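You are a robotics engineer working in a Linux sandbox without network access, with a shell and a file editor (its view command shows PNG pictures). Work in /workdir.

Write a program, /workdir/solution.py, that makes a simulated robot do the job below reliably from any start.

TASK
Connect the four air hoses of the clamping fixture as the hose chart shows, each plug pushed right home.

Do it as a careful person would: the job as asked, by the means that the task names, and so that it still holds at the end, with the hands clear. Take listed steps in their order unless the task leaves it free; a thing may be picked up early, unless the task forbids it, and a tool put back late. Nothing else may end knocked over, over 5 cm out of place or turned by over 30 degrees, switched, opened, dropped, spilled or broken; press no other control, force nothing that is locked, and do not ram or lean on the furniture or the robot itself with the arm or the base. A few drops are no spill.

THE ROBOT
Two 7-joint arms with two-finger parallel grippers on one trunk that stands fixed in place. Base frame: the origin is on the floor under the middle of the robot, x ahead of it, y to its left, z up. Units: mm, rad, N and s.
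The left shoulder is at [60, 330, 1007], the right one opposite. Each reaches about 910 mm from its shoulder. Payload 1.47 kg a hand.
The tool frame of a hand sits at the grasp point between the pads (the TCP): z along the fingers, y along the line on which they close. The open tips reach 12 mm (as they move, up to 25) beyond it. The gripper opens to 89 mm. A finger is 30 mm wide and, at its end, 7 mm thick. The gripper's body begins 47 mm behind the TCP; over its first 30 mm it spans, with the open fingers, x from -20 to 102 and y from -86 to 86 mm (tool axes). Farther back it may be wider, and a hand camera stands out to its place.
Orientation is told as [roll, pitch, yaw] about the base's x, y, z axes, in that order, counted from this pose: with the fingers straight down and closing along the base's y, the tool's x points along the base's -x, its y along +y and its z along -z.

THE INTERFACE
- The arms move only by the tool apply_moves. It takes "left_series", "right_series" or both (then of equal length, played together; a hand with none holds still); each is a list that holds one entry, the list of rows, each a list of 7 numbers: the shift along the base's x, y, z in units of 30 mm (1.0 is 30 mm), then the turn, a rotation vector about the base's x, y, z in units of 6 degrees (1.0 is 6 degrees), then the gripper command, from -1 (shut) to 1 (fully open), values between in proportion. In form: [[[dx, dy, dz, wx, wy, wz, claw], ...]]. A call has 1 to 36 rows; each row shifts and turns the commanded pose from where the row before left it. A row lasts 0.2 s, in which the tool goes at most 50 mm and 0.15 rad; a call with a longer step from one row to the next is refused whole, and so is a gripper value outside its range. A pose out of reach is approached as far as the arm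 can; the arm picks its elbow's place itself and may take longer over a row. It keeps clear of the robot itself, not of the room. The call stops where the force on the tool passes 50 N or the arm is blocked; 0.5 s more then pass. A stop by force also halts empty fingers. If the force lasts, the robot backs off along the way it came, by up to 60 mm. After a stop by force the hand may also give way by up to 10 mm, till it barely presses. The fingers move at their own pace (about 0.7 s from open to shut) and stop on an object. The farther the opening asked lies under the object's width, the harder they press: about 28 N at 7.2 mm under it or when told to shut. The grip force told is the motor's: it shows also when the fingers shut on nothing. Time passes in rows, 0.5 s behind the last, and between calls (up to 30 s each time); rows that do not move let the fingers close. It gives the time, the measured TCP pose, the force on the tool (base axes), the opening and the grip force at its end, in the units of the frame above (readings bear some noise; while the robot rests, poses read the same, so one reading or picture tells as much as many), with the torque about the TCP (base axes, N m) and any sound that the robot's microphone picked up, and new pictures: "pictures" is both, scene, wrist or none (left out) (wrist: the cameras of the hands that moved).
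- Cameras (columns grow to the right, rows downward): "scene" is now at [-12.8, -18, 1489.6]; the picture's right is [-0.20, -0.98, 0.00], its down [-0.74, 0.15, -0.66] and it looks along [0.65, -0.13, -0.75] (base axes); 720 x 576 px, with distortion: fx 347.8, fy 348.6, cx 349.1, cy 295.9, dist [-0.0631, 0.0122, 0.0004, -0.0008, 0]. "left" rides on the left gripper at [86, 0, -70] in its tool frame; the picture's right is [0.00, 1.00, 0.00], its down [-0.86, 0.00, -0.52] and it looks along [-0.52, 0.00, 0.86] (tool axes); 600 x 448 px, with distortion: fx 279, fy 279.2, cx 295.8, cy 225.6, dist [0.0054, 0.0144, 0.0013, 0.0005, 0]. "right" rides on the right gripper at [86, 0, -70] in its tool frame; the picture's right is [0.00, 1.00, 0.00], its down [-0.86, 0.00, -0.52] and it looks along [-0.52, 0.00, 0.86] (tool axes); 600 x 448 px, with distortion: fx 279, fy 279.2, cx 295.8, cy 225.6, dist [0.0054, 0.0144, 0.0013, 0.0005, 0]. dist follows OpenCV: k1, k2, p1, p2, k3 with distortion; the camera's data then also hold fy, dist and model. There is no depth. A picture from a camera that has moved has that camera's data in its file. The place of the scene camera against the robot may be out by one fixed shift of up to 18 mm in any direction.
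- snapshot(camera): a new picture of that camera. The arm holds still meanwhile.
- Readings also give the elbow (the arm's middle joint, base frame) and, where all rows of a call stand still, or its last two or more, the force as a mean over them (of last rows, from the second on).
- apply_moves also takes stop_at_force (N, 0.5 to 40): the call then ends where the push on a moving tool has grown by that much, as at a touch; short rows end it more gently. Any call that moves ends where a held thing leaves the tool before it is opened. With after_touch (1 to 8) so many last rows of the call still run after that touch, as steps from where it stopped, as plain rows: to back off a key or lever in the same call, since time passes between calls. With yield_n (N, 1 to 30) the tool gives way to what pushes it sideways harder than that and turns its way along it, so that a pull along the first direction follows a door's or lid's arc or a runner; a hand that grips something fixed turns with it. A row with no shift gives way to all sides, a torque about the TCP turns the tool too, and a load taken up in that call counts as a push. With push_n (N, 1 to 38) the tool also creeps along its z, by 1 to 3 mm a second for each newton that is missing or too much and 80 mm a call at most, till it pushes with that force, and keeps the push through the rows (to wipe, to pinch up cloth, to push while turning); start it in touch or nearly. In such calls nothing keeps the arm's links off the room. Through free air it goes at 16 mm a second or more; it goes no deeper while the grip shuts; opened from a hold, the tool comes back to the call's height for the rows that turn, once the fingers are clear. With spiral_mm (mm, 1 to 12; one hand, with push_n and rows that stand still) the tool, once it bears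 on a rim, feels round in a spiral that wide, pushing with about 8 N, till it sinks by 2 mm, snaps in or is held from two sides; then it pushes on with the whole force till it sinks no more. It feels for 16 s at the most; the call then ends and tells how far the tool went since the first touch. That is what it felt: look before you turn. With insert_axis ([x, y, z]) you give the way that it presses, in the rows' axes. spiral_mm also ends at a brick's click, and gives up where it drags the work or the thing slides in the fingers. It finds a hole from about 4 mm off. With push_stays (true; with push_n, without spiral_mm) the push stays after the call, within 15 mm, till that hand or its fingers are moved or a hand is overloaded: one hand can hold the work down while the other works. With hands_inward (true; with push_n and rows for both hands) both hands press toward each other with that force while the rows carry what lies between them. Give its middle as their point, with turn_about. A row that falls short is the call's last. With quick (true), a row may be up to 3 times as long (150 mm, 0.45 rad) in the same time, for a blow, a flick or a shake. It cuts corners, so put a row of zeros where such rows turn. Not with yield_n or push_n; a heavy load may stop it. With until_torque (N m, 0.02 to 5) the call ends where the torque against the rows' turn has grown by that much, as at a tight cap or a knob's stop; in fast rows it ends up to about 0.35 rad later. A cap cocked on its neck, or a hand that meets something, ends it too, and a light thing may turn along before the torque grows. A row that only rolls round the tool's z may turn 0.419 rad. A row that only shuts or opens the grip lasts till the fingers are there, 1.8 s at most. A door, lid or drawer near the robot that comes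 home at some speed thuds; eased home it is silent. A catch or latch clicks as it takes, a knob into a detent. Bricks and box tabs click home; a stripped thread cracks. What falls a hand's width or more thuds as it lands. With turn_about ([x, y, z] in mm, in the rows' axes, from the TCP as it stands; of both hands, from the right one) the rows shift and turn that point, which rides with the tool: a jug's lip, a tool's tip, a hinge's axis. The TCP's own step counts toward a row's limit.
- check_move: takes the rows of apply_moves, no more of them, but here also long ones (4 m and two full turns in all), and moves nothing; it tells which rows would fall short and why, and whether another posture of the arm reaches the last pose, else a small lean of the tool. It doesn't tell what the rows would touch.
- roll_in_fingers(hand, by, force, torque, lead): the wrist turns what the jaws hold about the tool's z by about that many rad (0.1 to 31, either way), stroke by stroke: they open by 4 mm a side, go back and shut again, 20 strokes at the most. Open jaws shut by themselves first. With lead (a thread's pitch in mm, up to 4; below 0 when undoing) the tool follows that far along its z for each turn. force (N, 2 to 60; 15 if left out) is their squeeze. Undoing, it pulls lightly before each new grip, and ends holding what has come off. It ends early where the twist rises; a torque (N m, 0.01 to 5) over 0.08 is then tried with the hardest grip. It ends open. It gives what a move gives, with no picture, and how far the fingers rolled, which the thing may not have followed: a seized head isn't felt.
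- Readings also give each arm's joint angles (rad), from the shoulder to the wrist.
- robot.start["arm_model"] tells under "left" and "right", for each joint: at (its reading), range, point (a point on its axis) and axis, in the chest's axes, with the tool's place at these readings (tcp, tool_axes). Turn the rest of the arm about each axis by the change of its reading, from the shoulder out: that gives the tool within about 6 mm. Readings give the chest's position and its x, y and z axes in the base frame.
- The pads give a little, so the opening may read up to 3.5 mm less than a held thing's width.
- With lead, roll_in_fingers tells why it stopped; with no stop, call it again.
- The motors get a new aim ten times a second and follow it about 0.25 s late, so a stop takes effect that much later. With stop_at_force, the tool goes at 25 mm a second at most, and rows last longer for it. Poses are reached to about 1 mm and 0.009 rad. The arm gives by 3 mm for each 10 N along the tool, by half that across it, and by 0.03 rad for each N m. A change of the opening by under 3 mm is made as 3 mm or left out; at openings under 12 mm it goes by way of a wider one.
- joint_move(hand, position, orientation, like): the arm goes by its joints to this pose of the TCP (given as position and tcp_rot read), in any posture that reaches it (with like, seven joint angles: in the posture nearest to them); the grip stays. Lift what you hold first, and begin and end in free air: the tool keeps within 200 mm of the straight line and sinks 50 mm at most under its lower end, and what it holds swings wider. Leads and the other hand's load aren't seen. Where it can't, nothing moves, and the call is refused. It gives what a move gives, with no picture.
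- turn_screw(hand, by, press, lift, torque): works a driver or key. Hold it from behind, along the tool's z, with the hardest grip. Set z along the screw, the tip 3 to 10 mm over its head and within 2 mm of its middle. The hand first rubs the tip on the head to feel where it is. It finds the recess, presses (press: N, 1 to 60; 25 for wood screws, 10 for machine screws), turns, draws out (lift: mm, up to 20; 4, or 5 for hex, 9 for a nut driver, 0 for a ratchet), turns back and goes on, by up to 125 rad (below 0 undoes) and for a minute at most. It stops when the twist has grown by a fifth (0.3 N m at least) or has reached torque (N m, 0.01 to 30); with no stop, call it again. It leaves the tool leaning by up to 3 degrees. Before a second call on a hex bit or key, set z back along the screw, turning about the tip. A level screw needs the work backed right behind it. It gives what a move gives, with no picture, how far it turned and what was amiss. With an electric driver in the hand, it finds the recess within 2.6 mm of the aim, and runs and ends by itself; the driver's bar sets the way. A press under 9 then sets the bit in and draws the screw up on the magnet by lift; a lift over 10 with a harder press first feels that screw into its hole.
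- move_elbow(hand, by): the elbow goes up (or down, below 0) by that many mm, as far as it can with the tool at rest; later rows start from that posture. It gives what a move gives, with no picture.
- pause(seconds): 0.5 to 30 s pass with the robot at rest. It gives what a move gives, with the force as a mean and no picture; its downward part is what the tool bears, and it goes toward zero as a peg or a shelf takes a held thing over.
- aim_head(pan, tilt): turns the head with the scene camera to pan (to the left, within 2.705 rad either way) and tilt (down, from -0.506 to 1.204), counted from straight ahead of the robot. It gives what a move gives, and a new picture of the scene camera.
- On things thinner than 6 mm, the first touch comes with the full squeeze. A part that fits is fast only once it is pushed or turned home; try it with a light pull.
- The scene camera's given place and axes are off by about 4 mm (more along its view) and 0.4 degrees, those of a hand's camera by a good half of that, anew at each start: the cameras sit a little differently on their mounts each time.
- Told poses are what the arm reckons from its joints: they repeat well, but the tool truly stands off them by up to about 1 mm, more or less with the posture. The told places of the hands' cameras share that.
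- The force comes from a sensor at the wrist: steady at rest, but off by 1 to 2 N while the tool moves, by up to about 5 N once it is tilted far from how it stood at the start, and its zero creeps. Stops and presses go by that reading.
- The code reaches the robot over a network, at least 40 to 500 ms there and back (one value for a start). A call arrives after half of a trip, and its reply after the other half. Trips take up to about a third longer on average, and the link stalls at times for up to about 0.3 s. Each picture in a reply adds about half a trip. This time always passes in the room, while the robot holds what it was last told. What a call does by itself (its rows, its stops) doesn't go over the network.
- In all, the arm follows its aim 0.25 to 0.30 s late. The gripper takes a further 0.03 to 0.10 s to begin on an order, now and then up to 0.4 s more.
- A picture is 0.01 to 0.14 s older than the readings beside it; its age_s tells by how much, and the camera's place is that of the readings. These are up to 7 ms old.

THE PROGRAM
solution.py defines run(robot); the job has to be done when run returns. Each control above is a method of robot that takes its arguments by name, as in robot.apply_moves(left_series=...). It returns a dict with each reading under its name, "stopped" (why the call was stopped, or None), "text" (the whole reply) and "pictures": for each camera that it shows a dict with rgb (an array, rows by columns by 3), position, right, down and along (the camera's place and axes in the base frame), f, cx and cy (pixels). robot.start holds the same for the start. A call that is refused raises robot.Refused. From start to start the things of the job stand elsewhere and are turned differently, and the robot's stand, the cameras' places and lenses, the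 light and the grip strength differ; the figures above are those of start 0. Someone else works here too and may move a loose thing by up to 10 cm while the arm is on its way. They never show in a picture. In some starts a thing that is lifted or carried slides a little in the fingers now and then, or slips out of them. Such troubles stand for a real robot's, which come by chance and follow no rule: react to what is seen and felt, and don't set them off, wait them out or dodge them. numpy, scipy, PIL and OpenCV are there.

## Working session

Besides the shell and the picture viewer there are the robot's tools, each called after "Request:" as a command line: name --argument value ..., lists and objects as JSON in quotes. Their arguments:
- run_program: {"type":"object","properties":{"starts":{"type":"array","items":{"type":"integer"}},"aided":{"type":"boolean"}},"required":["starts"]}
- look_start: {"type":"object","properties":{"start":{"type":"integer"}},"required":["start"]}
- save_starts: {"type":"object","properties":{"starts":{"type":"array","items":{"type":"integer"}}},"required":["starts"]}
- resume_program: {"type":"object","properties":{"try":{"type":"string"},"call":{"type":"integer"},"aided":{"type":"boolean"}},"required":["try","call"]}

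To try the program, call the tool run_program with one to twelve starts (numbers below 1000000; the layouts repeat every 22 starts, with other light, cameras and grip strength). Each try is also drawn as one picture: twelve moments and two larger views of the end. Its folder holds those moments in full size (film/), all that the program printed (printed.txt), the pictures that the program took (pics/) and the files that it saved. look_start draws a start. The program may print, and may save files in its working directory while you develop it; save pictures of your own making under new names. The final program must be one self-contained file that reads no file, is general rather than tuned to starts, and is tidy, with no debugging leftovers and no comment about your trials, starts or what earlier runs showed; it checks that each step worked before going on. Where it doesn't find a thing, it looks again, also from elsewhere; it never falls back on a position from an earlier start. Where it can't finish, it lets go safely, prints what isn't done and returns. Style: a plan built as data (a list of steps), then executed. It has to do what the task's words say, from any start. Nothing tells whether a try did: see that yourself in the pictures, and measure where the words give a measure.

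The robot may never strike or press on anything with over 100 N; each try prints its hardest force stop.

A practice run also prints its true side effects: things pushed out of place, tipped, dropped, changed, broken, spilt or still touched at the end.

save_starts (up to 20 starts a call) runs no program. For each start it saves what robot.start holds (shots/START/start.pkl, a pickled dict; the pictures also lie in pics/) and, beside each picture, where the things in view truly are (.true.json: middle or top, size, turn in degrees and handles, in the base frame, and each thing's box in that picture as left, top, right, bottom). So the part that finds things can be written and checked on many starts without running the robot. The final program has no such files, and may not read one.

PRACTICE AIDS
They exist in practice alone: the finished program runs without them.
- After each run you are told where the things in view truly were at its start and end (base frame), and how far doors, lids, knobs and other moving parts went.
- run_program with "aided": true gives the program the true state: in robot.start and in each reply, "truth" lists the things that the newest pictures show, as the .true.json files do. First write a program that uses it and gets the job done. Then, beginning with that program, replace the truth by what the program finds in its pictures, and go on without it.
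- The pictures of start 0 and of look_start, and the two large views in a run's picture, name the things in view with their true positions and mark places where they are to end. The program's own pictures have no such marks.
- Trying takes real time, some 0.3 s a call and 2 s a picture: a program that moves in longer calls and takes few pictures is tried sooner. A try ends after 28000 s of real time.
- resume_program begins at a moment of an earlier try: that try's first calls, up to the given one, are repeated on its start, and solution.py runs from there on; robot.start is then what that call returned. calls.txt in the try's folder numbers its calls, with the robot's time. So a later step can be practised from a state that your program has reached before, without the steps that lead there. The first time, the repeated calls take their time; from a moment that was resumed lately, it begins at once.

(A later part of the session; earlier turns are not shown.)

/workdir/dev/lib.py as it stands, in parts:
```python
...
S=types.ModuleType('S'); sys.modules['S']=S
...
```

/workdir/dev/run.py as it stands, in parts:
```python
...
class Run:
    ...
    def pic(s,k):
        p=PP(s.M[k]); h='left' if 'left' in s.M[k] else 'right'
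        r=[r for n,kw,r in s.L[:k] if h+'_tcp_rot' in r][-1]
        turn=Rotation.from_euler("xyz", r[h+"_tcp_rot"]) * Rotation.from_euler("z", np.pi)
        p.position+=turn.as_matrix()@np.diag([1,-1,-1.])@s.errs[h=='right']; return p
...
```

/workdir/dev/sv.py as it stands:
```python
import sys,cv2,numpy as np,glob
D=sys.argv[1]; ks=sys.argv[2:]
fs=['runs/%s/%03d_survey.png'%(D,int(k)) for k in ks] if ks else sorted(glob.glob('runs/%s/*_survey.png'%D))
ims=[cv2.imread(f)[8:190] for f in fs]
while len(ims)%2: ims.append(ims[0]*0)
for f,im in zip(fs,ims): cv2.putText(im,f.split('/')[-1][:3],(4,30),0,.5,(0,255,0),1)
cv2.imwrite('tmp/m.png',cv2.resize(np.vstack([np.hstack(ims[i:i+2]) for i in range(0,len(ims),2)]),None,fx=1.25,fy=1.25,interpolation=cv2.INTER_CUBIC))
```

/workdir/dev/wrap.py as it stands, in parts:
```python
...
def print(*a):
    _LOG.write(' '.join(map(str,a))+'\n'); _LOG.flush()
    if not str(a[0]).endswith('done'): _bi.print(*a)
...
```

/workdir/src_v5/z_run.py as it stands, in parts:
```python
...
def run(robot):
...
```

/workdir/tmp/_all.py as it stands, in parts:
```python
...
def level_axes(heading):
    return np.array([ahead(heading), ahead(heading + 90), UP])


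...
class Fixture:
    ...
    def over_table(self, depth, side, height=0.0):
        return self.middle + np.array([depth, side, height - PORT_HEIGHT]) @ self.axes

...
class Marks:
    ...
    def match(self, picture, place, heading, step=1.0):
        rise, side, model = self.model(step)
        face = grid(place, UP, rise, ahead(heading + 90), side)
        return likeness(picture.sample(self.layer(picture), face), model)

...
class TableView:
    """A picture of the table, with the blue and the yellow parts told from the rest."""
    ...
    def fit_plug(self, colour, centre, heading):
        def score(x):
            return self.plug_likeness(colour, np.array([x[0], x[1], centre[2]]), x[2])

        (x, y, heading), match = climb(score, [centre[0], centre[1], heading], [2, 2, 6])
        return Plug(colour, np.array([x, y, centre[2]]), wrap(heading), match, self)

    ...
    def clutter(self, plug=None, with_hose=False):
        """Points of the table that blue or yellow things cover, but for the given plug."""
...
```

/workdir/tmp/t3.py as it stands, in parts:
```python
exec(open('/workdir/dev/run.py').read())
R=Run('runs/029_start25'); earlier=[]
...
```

View /workdir/tmp/m.png

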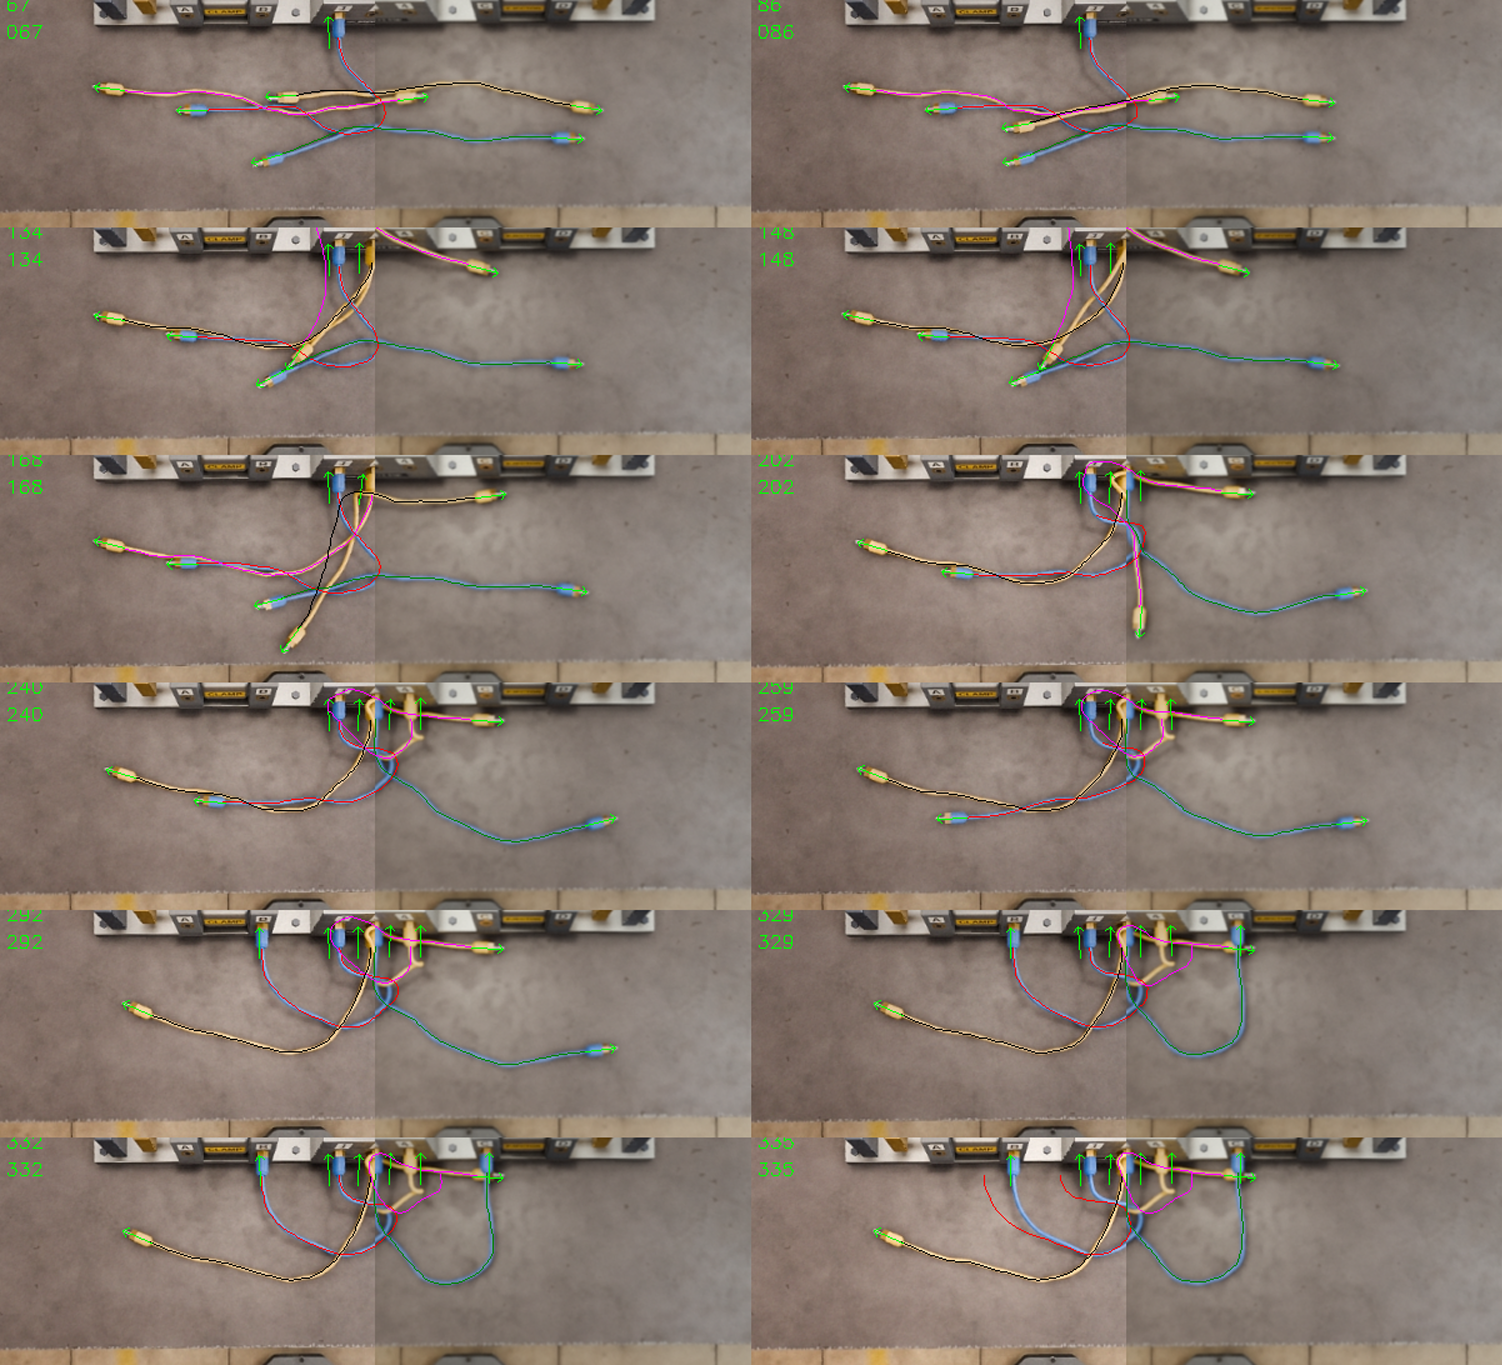

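```bash
cd /workdir && grep -v -E "press |cam |mouth|held|enter|short|survey|grip|chart|Fixture" runs/030_start57/dbg.txt | cut -c1-130 | head -64 | tail -60; python3 dev/sv.py 030_start57 $(ls runs/030_start57/*survey.png | xargs -n1 basename | cut -c1-3 | head -16)
```

```text
  [22] touch -0.04
make room for plug 1: the plug had to be drawn from the fixture first
make room for plug 2: done
make room for plug 1: done
make room for plug 4: done
make room for plug 3: done
  [29] place [-137.8 -120.2] -96.71 75.00 24.25
  [31] relay right [-16, 0] True
  [37] touch 0.71
  [39] pinch 15.50
yellow plug into port 2: the plug had to be laid free first
  [54] place [-211.6  -62.7] -105.48 140.00 19.07
  [56] relay right [-7, 0] True
  [62] touch 5.41
  [64] pinch 16.00
blue plug into port 1: the plug had to be laid free first
  [73] place [-185.   158.7] 91.71 75.00 23.23
  [75] relay left [16, 0] True
  [81] touch 16.01
  [82] touch 15.51
yellow plug into port 4: the fingers came down on something
  [87] place [-158.6  161.4] 81.52 30.00 26.25
  [89] relay left [16, 0] False
  [95] touch 4.01
  [97] pinch 15.50
yellow plug into port 4: the plug had to be laid free first
  [114] touch 0.70
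blue plug into port 3: done
  [143] place [-152.1  168.7] 80.57 50.00 25.35
  [145] relay left [-7, 0] True
  [151] touch 0.61
  [153] pinch 15.50
yellow plug into port 4: the plug had to be laid free first
  [162] place [-154.7 -220.6] -105.99 105.00 21.93
  [164] relay right [-24, 180] True
  [170] touch 7.31
  [172] pinch 15.50
yellow plug into port 2: the plug had to be laid free first
  [189] touch 0.20
yellow plug into port 2: done
  [222] touch 0.60
blue plug into port 1: done
  [250] place [-194.   176.6] 97.25 30.00 25.83
  [252] relay left [-7, 180] True
  [258] touch 5.51
  [260] pinch 15.50
yellow plug into port 4: the plug had to be laid free first
  [277] touch 0.60
yellow plug into port 4: done
  [305] place [-144.   358.6] 89.15 105.00 22.71
  [307] relay left [16, 0] True
  [313] touch 0.91
  [315] pinch 15.50
blue plug into port B: the plug had to be laid free first
  [332] touch 0.70
blue plug into port B: done
blue plug into port C: the plug is no longer where it was seen
blue plug into port C: the plug is no longer where it was seen
blue plug into port C: the plug is no longer where it was seen
  [394] touch 0.40
```

View /workdir/tmp/m.png

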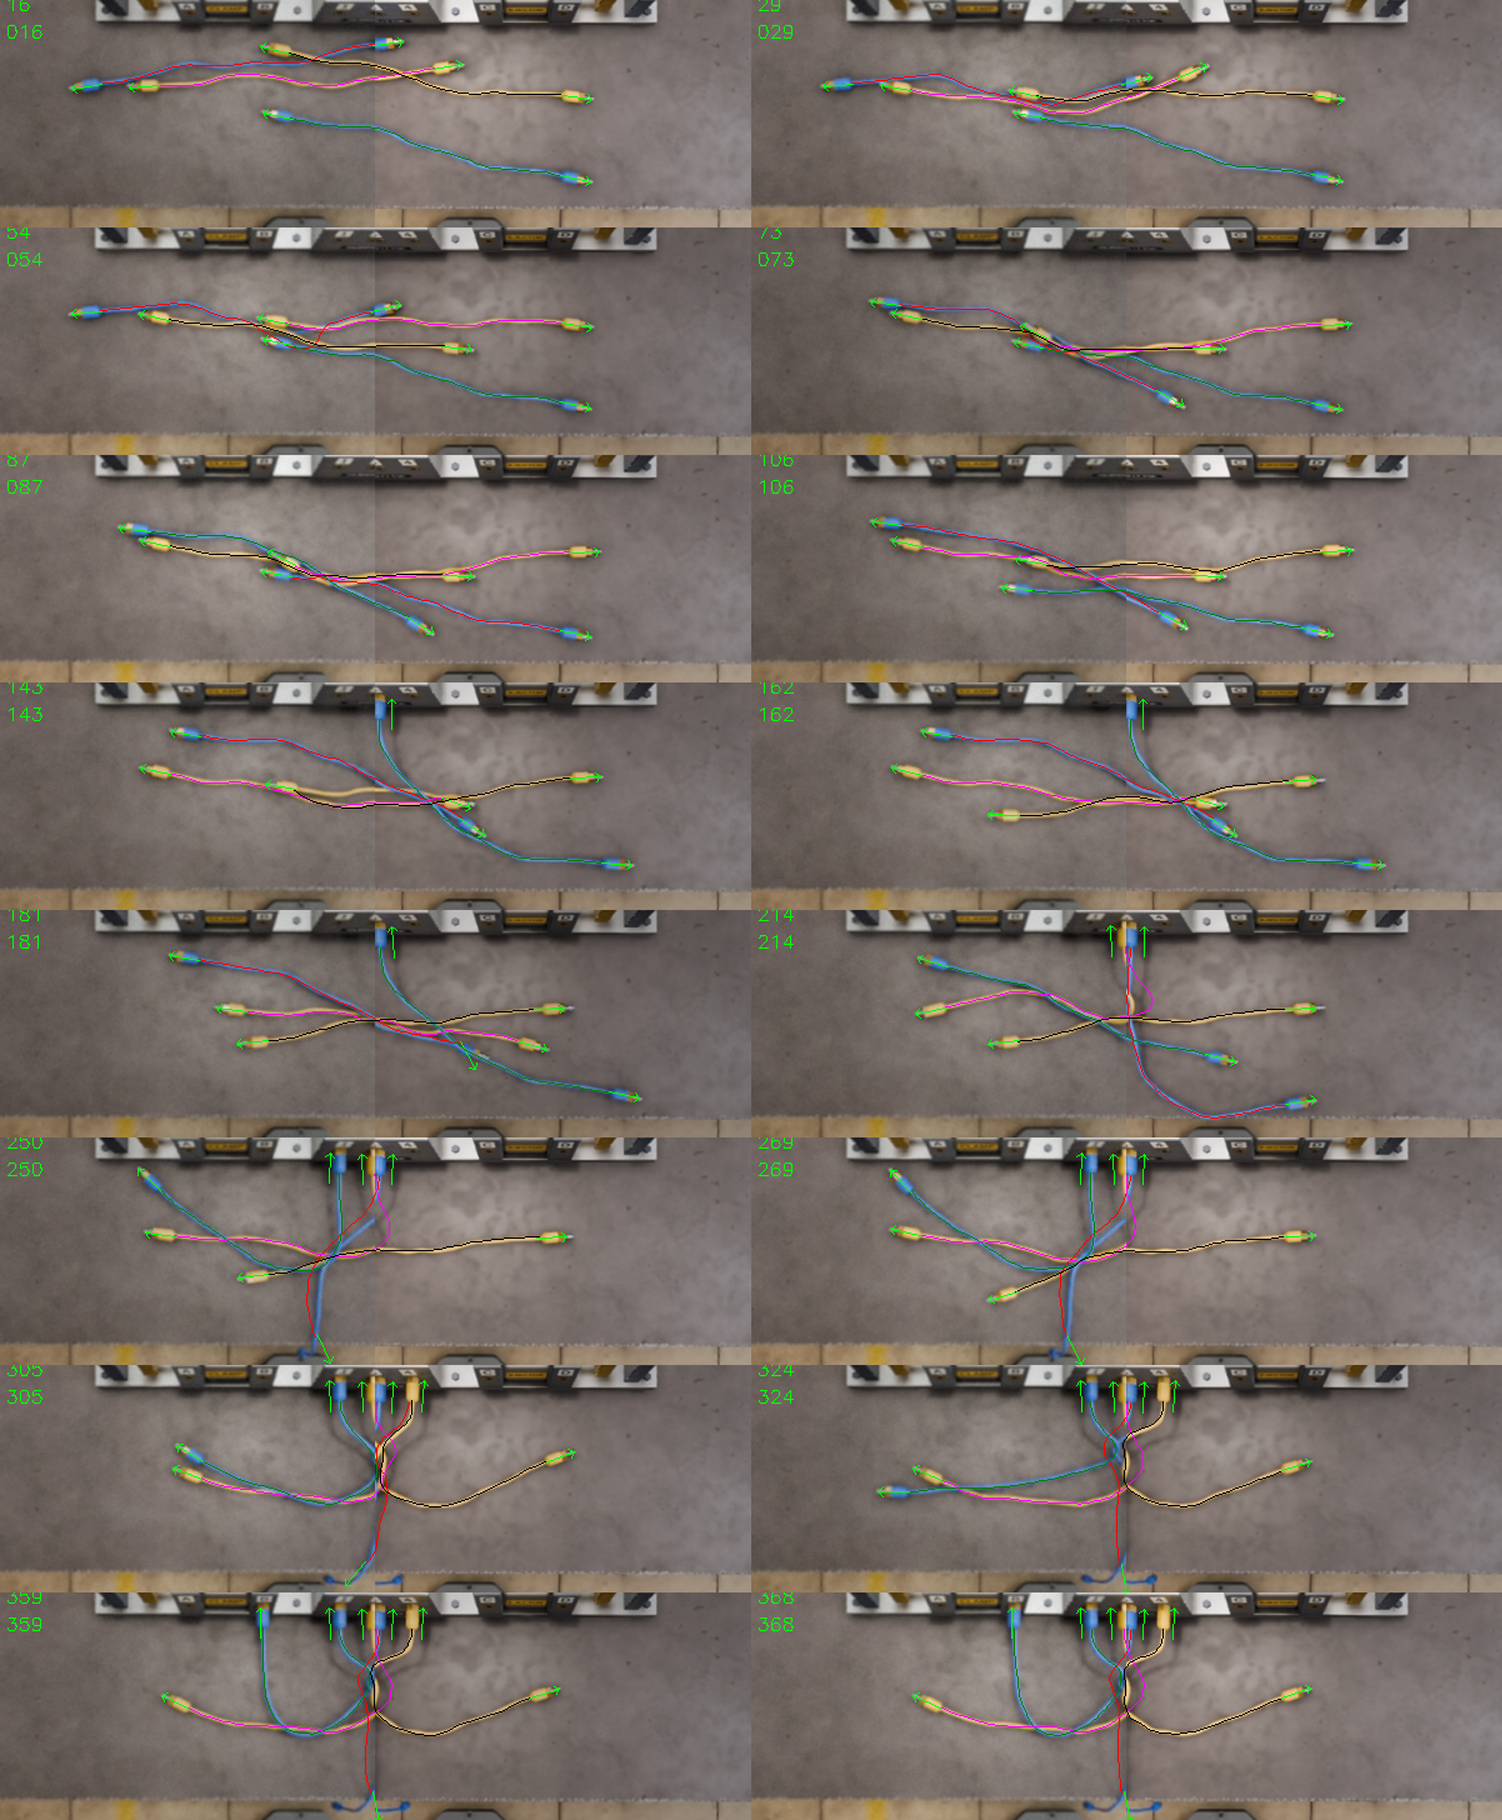

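```bash
cd /workdir && grep -E "hover|held" runs/030_start47/dbg.txt | cut -c1-140 | sed -n 3,5p; grep -h "pinch\|drag" runs/025_start26/dbg.txt | head -4;  grep -v -E "press |cam |mouth|held|enter|short|survey|grip|chart|Fixture" runs/030_start48/dbg.txt | cut -c1-120 | sed -n 11,75p; cat > dev/pv.py <<'E'
exec(open('/workdir/dev/run.py').read())
ims=[]
for a in sys.argv[1:]:
    D,k=a.split(':'); R=Run('runs/'+D); im=cv2.imread(R.M[int(k)])[30:400,110:490].copy(); cv2.putText(im,a[4:],(4,16),0,.5,(0,255,0),1); ims.append(im)
while len(ims)%4: ims.append(ims[0]*0)
cv2.imwrite('tmp/m.png',np.vstack([np.hstack(ims[i:i+4]) for i in range(0,len(ims),4)]))
E
python3 dev/pv.py 030_start47:90 030_start47:98 $(grep hover runs/030_start48/dbg.txt | head -10 | sed 's/ *\[\([0-9]*\)\].*/030_start48:\1/' | sed -n '1p;2p;3p;6p;7p;9p')
```

```text
  [71] hover [-104.4  131.4] 92.80 m 0.85 vs survey [-5.3  2.4  0. ] room 11.43 true-seen [1.6 1.4 1.8] 92
  [90] hover [-105.8  -54.5] -84.76 m 0.74 vs survey [ 0.9 -0.5  0. ] room 41.52 true-seen [-0.4 -0.5  0.8] 90
  [98] held left slide 0.42 side 0.80 m 0.73 gap 16.40 true-seen [-0.3 -1.4 -0.2] z 786.00 88
  [45] drag left 43 24 [-73.7 208.2 -44.2] [-100.    0.    0.    0.    0.    0.] [ 0.5 -0.2  0. ] 0.724761
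  [135] drag left 17 12.70 [-125.5    4.5  -44.2] [-100.    0.    0.    0.    0.    0.] [ 1.   0.1 -0. ] 0.7556486
  [152] drag left 11 24 [-167.6  -15.8  -44.2] [-60.6 -35.    0.    0.    0.    0. ] [-0.5  0.  -0. ] 0.7931158
  [169] drag right 8 13.30 [-225.4  -69.8  -44.2] [ 60.6 -35.    0.  -30.    0.    0. ] [-1.5  0.2 -0. ] 0.5629504
  [29] place [-122.3 -140.5] -75.88 75.00 24.15
  [31] relay left [-24, 0] False
  [37] touch 16.21
  [38] touch 16.51
blue plug into port 1: the fingers came down on something
  [43] place [-122.3 -141.2] -75.76 75.00 24.14
  [45] relay right [-16, 0] False
  [51] touch 16.91
  [52] touch 16.81
blue plug into port 1: the fingers came down on something
  [57] place [-121.9 -141.4] -75.98 75.00 24.17
  [59] relay right [-7, 0] False
  [65] touch 17.11
  [66] touch 17.01
blue plug into port 1: the fingers came down on something
  [71] place [-184.1  222.2] 106.29 105.00 22.47
  [73] relay left [-7, 0] True
  [79] touch 6.11
  [81] pinch 16.00
blue plug into port 3: the plug had to be laid free first
  [90] place [-202.6   94.6] 96.51 105.00 19.78
  [92] relay left [-7, 180] True
  [98] touch 4.21
  [100] pinch 16.00
yellow plug into port 4: the plug had to be laid free first
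  [109] place [ -92.3 -169.7] -73.90 105.00 22.72
  [111] relay right [10, 0] True
  [117] touch 17.21
  [118] touch 17.11
yellow plug into port 2: the fingers came down on something
  [123] place [-224.8 -109.9] -110.15 140.00 18.95
  [125] relay left [-24, 0] False
  [131] touch 15.91
  [132] touch 15.91
yellow plug into port 2: the fingers came down on something
  [137] place [ -92.3 -170.1] -73.85 105.00 22.69
  [139] relay right [-24, 0] True
  [145] touch 16.81
  [146] touch 16.51
yellow plug into port 2: the fingers came down on something
  [159] touch 0.90
blue plug into port 3: done
  [194] touch 0.80
yellow plug into port 4: done
  [224] place [-192.6  -96.9] -111.06 105.00 21.12
  [227] relay left [10, 0] True
  [233] touch 19.81
  [234] touch 15.01
blue plug into port 1: the fingers came down on something
  [239] place [-198.5  -96.2] -87.29 105.00 19.74
  [241] relay left [2, 0] True
  [247] touch 17.41
  [248] touch 6.71
  [250] pinch 15.60
blue plug into port 1: the plug had to be laid free first
  [259] place [-120.1 -169.7] -105.06 105.00 19.28
  [261] relay right [-16, 180] True
  [267] touch 6.71
  [269] pinch 15.60
blue plug into port 1: the plug had to be laid free first
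  [278] place [ -89.7 -176.1] -72.92 30.00 27.02
  [280] relay right [-16, 180] False
  [286] touch 1.41
  [288] pinch 15.60
yellow plug into port 2: the plug had to be laid free first
```

View /workdir/tmp/m.png

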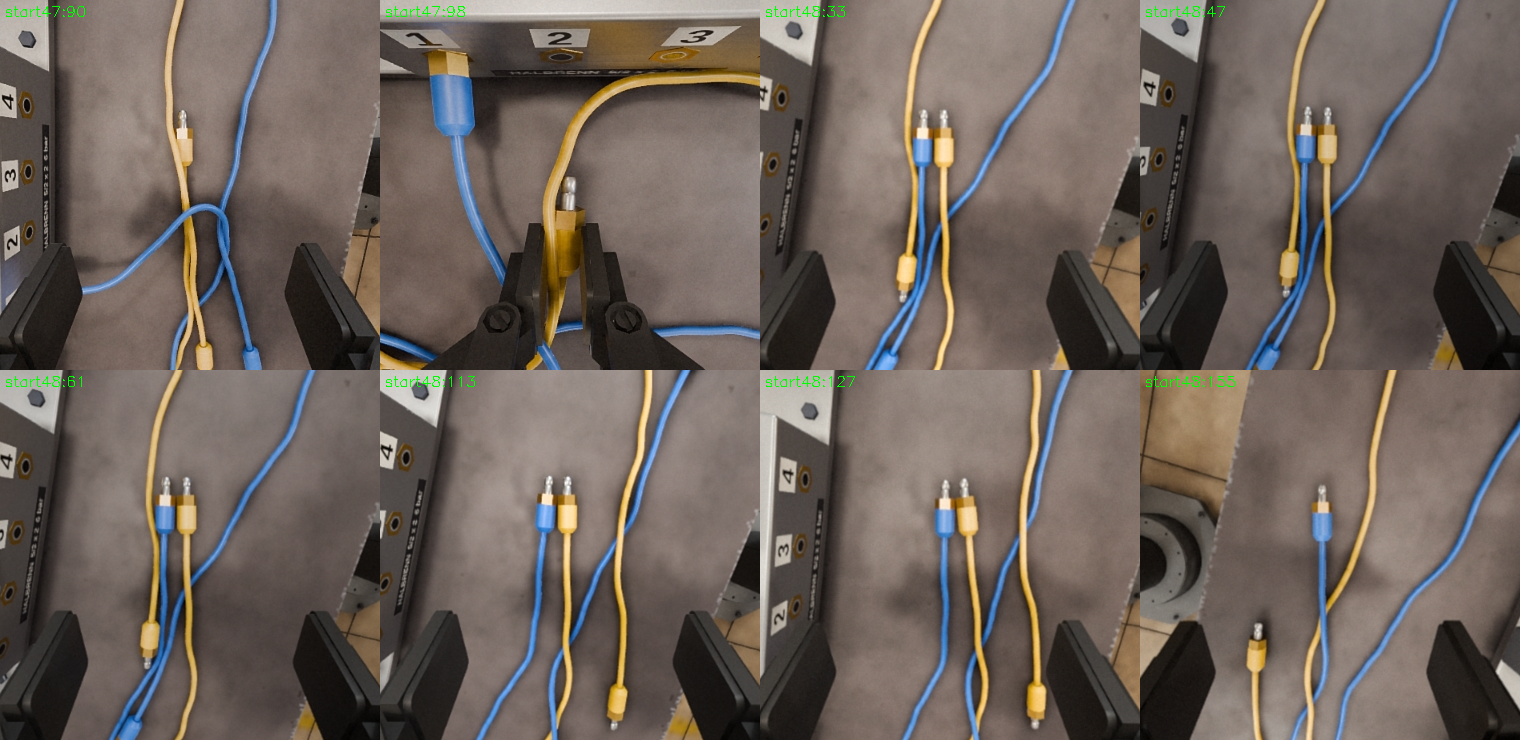

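```bash
cd /workdir && grep -B2 "no longer" runs/030_start65/dbg.txt | cut -c1-250 | head -6; grep -B2 "no longer" runs/030_start57/dbg.txt | cut -c1-250 | head -3; cat > tmp/t4.py <<'E'
exec(open('/workdir/dev/run.py').read())
import re
rows=[]
for D in sorted(glob.glob('runs/030_*')+glob.glob('runs/029_*')):
    if not os.path.exists(D+'/dbg.txt'): continue
    R=Run(D); lines=open(D+'/dbg.txt').read().split('\n')
    for i,l in enumerate(lines):
        m=re.match(r' *\[(\d+)\] hover \[ *(\S+) +(\S+) *\] (\S+) m (\S+) .*room (\S+)',l)
        if not m or float(m[6])<17.5 or not any(' grip ' in x for x in lines[i:i+4]): continue
        k=int(m[1]); v=S.TableView(R.pic(k),R.f); c=R.f.over_table(float(m[2]),float(m[3]),8)
        p=max((v.fit_plug(col,c,float(m[4])) for col in S.COLOURS),key=lambda p:p.match)
        a,b,_=S.level_axes(p.heading)@(v.clutter(p)-p.centre).T
        rows.append((int(np.sum((a>8)&(a<30)&(abs(b)<12))),round(p.match,2),D[5:]+':%d'%k))
rows.sort(reverse=True); print(len(rows),rows[:14]); print(sorted(rows,key=lambda r:r[1])[:6])
open('tmp/sel.txt','w').write(' '.join(r[2] for r in rows[:8]))
E
python3 tmp/t4.py | sed 's/np.float64//g'; python3 dev/pv.py $(cat tmp/sel.txt)
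```

```text
  [75] cam left [-3.6  2.5  0.8] 0.72
  [75] hover [-150.8   95.2] 155.65 m 0.48 vs survey [ 4.1 -4.2  0. ] room 0 true-seen [ -8.5 -10.9   0.3] 90
yellow plug into port 4: the plug is no longer where it was seen
--
  [86] relay left [-7, 180] True
  [88] hover [-150.4   95.2] 156.24 m 0.48 vs survey [ 3.9 -4.6  0. ] room 0 true-seen [ -8.2 -10.8   0.3] 90
  [359] survey b 3:95-(-271,0,-166):66 c46 | b B:97-1:95 c9 | y 2:88-(-121,287,65):95 c22 | y 4:91-(-108,-244,-72):96 c15
  [364] hover [-260.8    4.1] 174.50 m 0.49 vs survey [-10.4  -6.    0. ] room 99.00 true-seen [  45.6   -0.3 -154.2] 5
blue plug into port C: the plug is no longer where it was seen
125 [(49, (0.88), '030_start49:52'), (32, (0.74), '030_start47:90'), (15, (0.86), '029_start25:33'), (7, (0.98), '030_start47:33'), (2, (0.98), '030_start58:392'), (0, (0.99), '030_start65:262'), (0, (0.99), '030_start64:47'), (0, (0.99), '030_start64:240'), (0, (0.99), '030_start64:171'), (0, (0.99), '030_start59:224'), (0, (0.99), '030_start59:186'), (0, (0.99), '030_start59:141'), (0, (0.99), '030_start58:298'), (0, (0.99), '030_start58:243')]
[(0, (0.72), '030_start56:58'), (32, (0.74), '030_start47:90'), (15, (0.86), '029_start25:33'), (0, (0.86), '029_start28:68'), (0, (0.87), '030_start44:107'), (49, (0.88), '030_start49:52')]
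```

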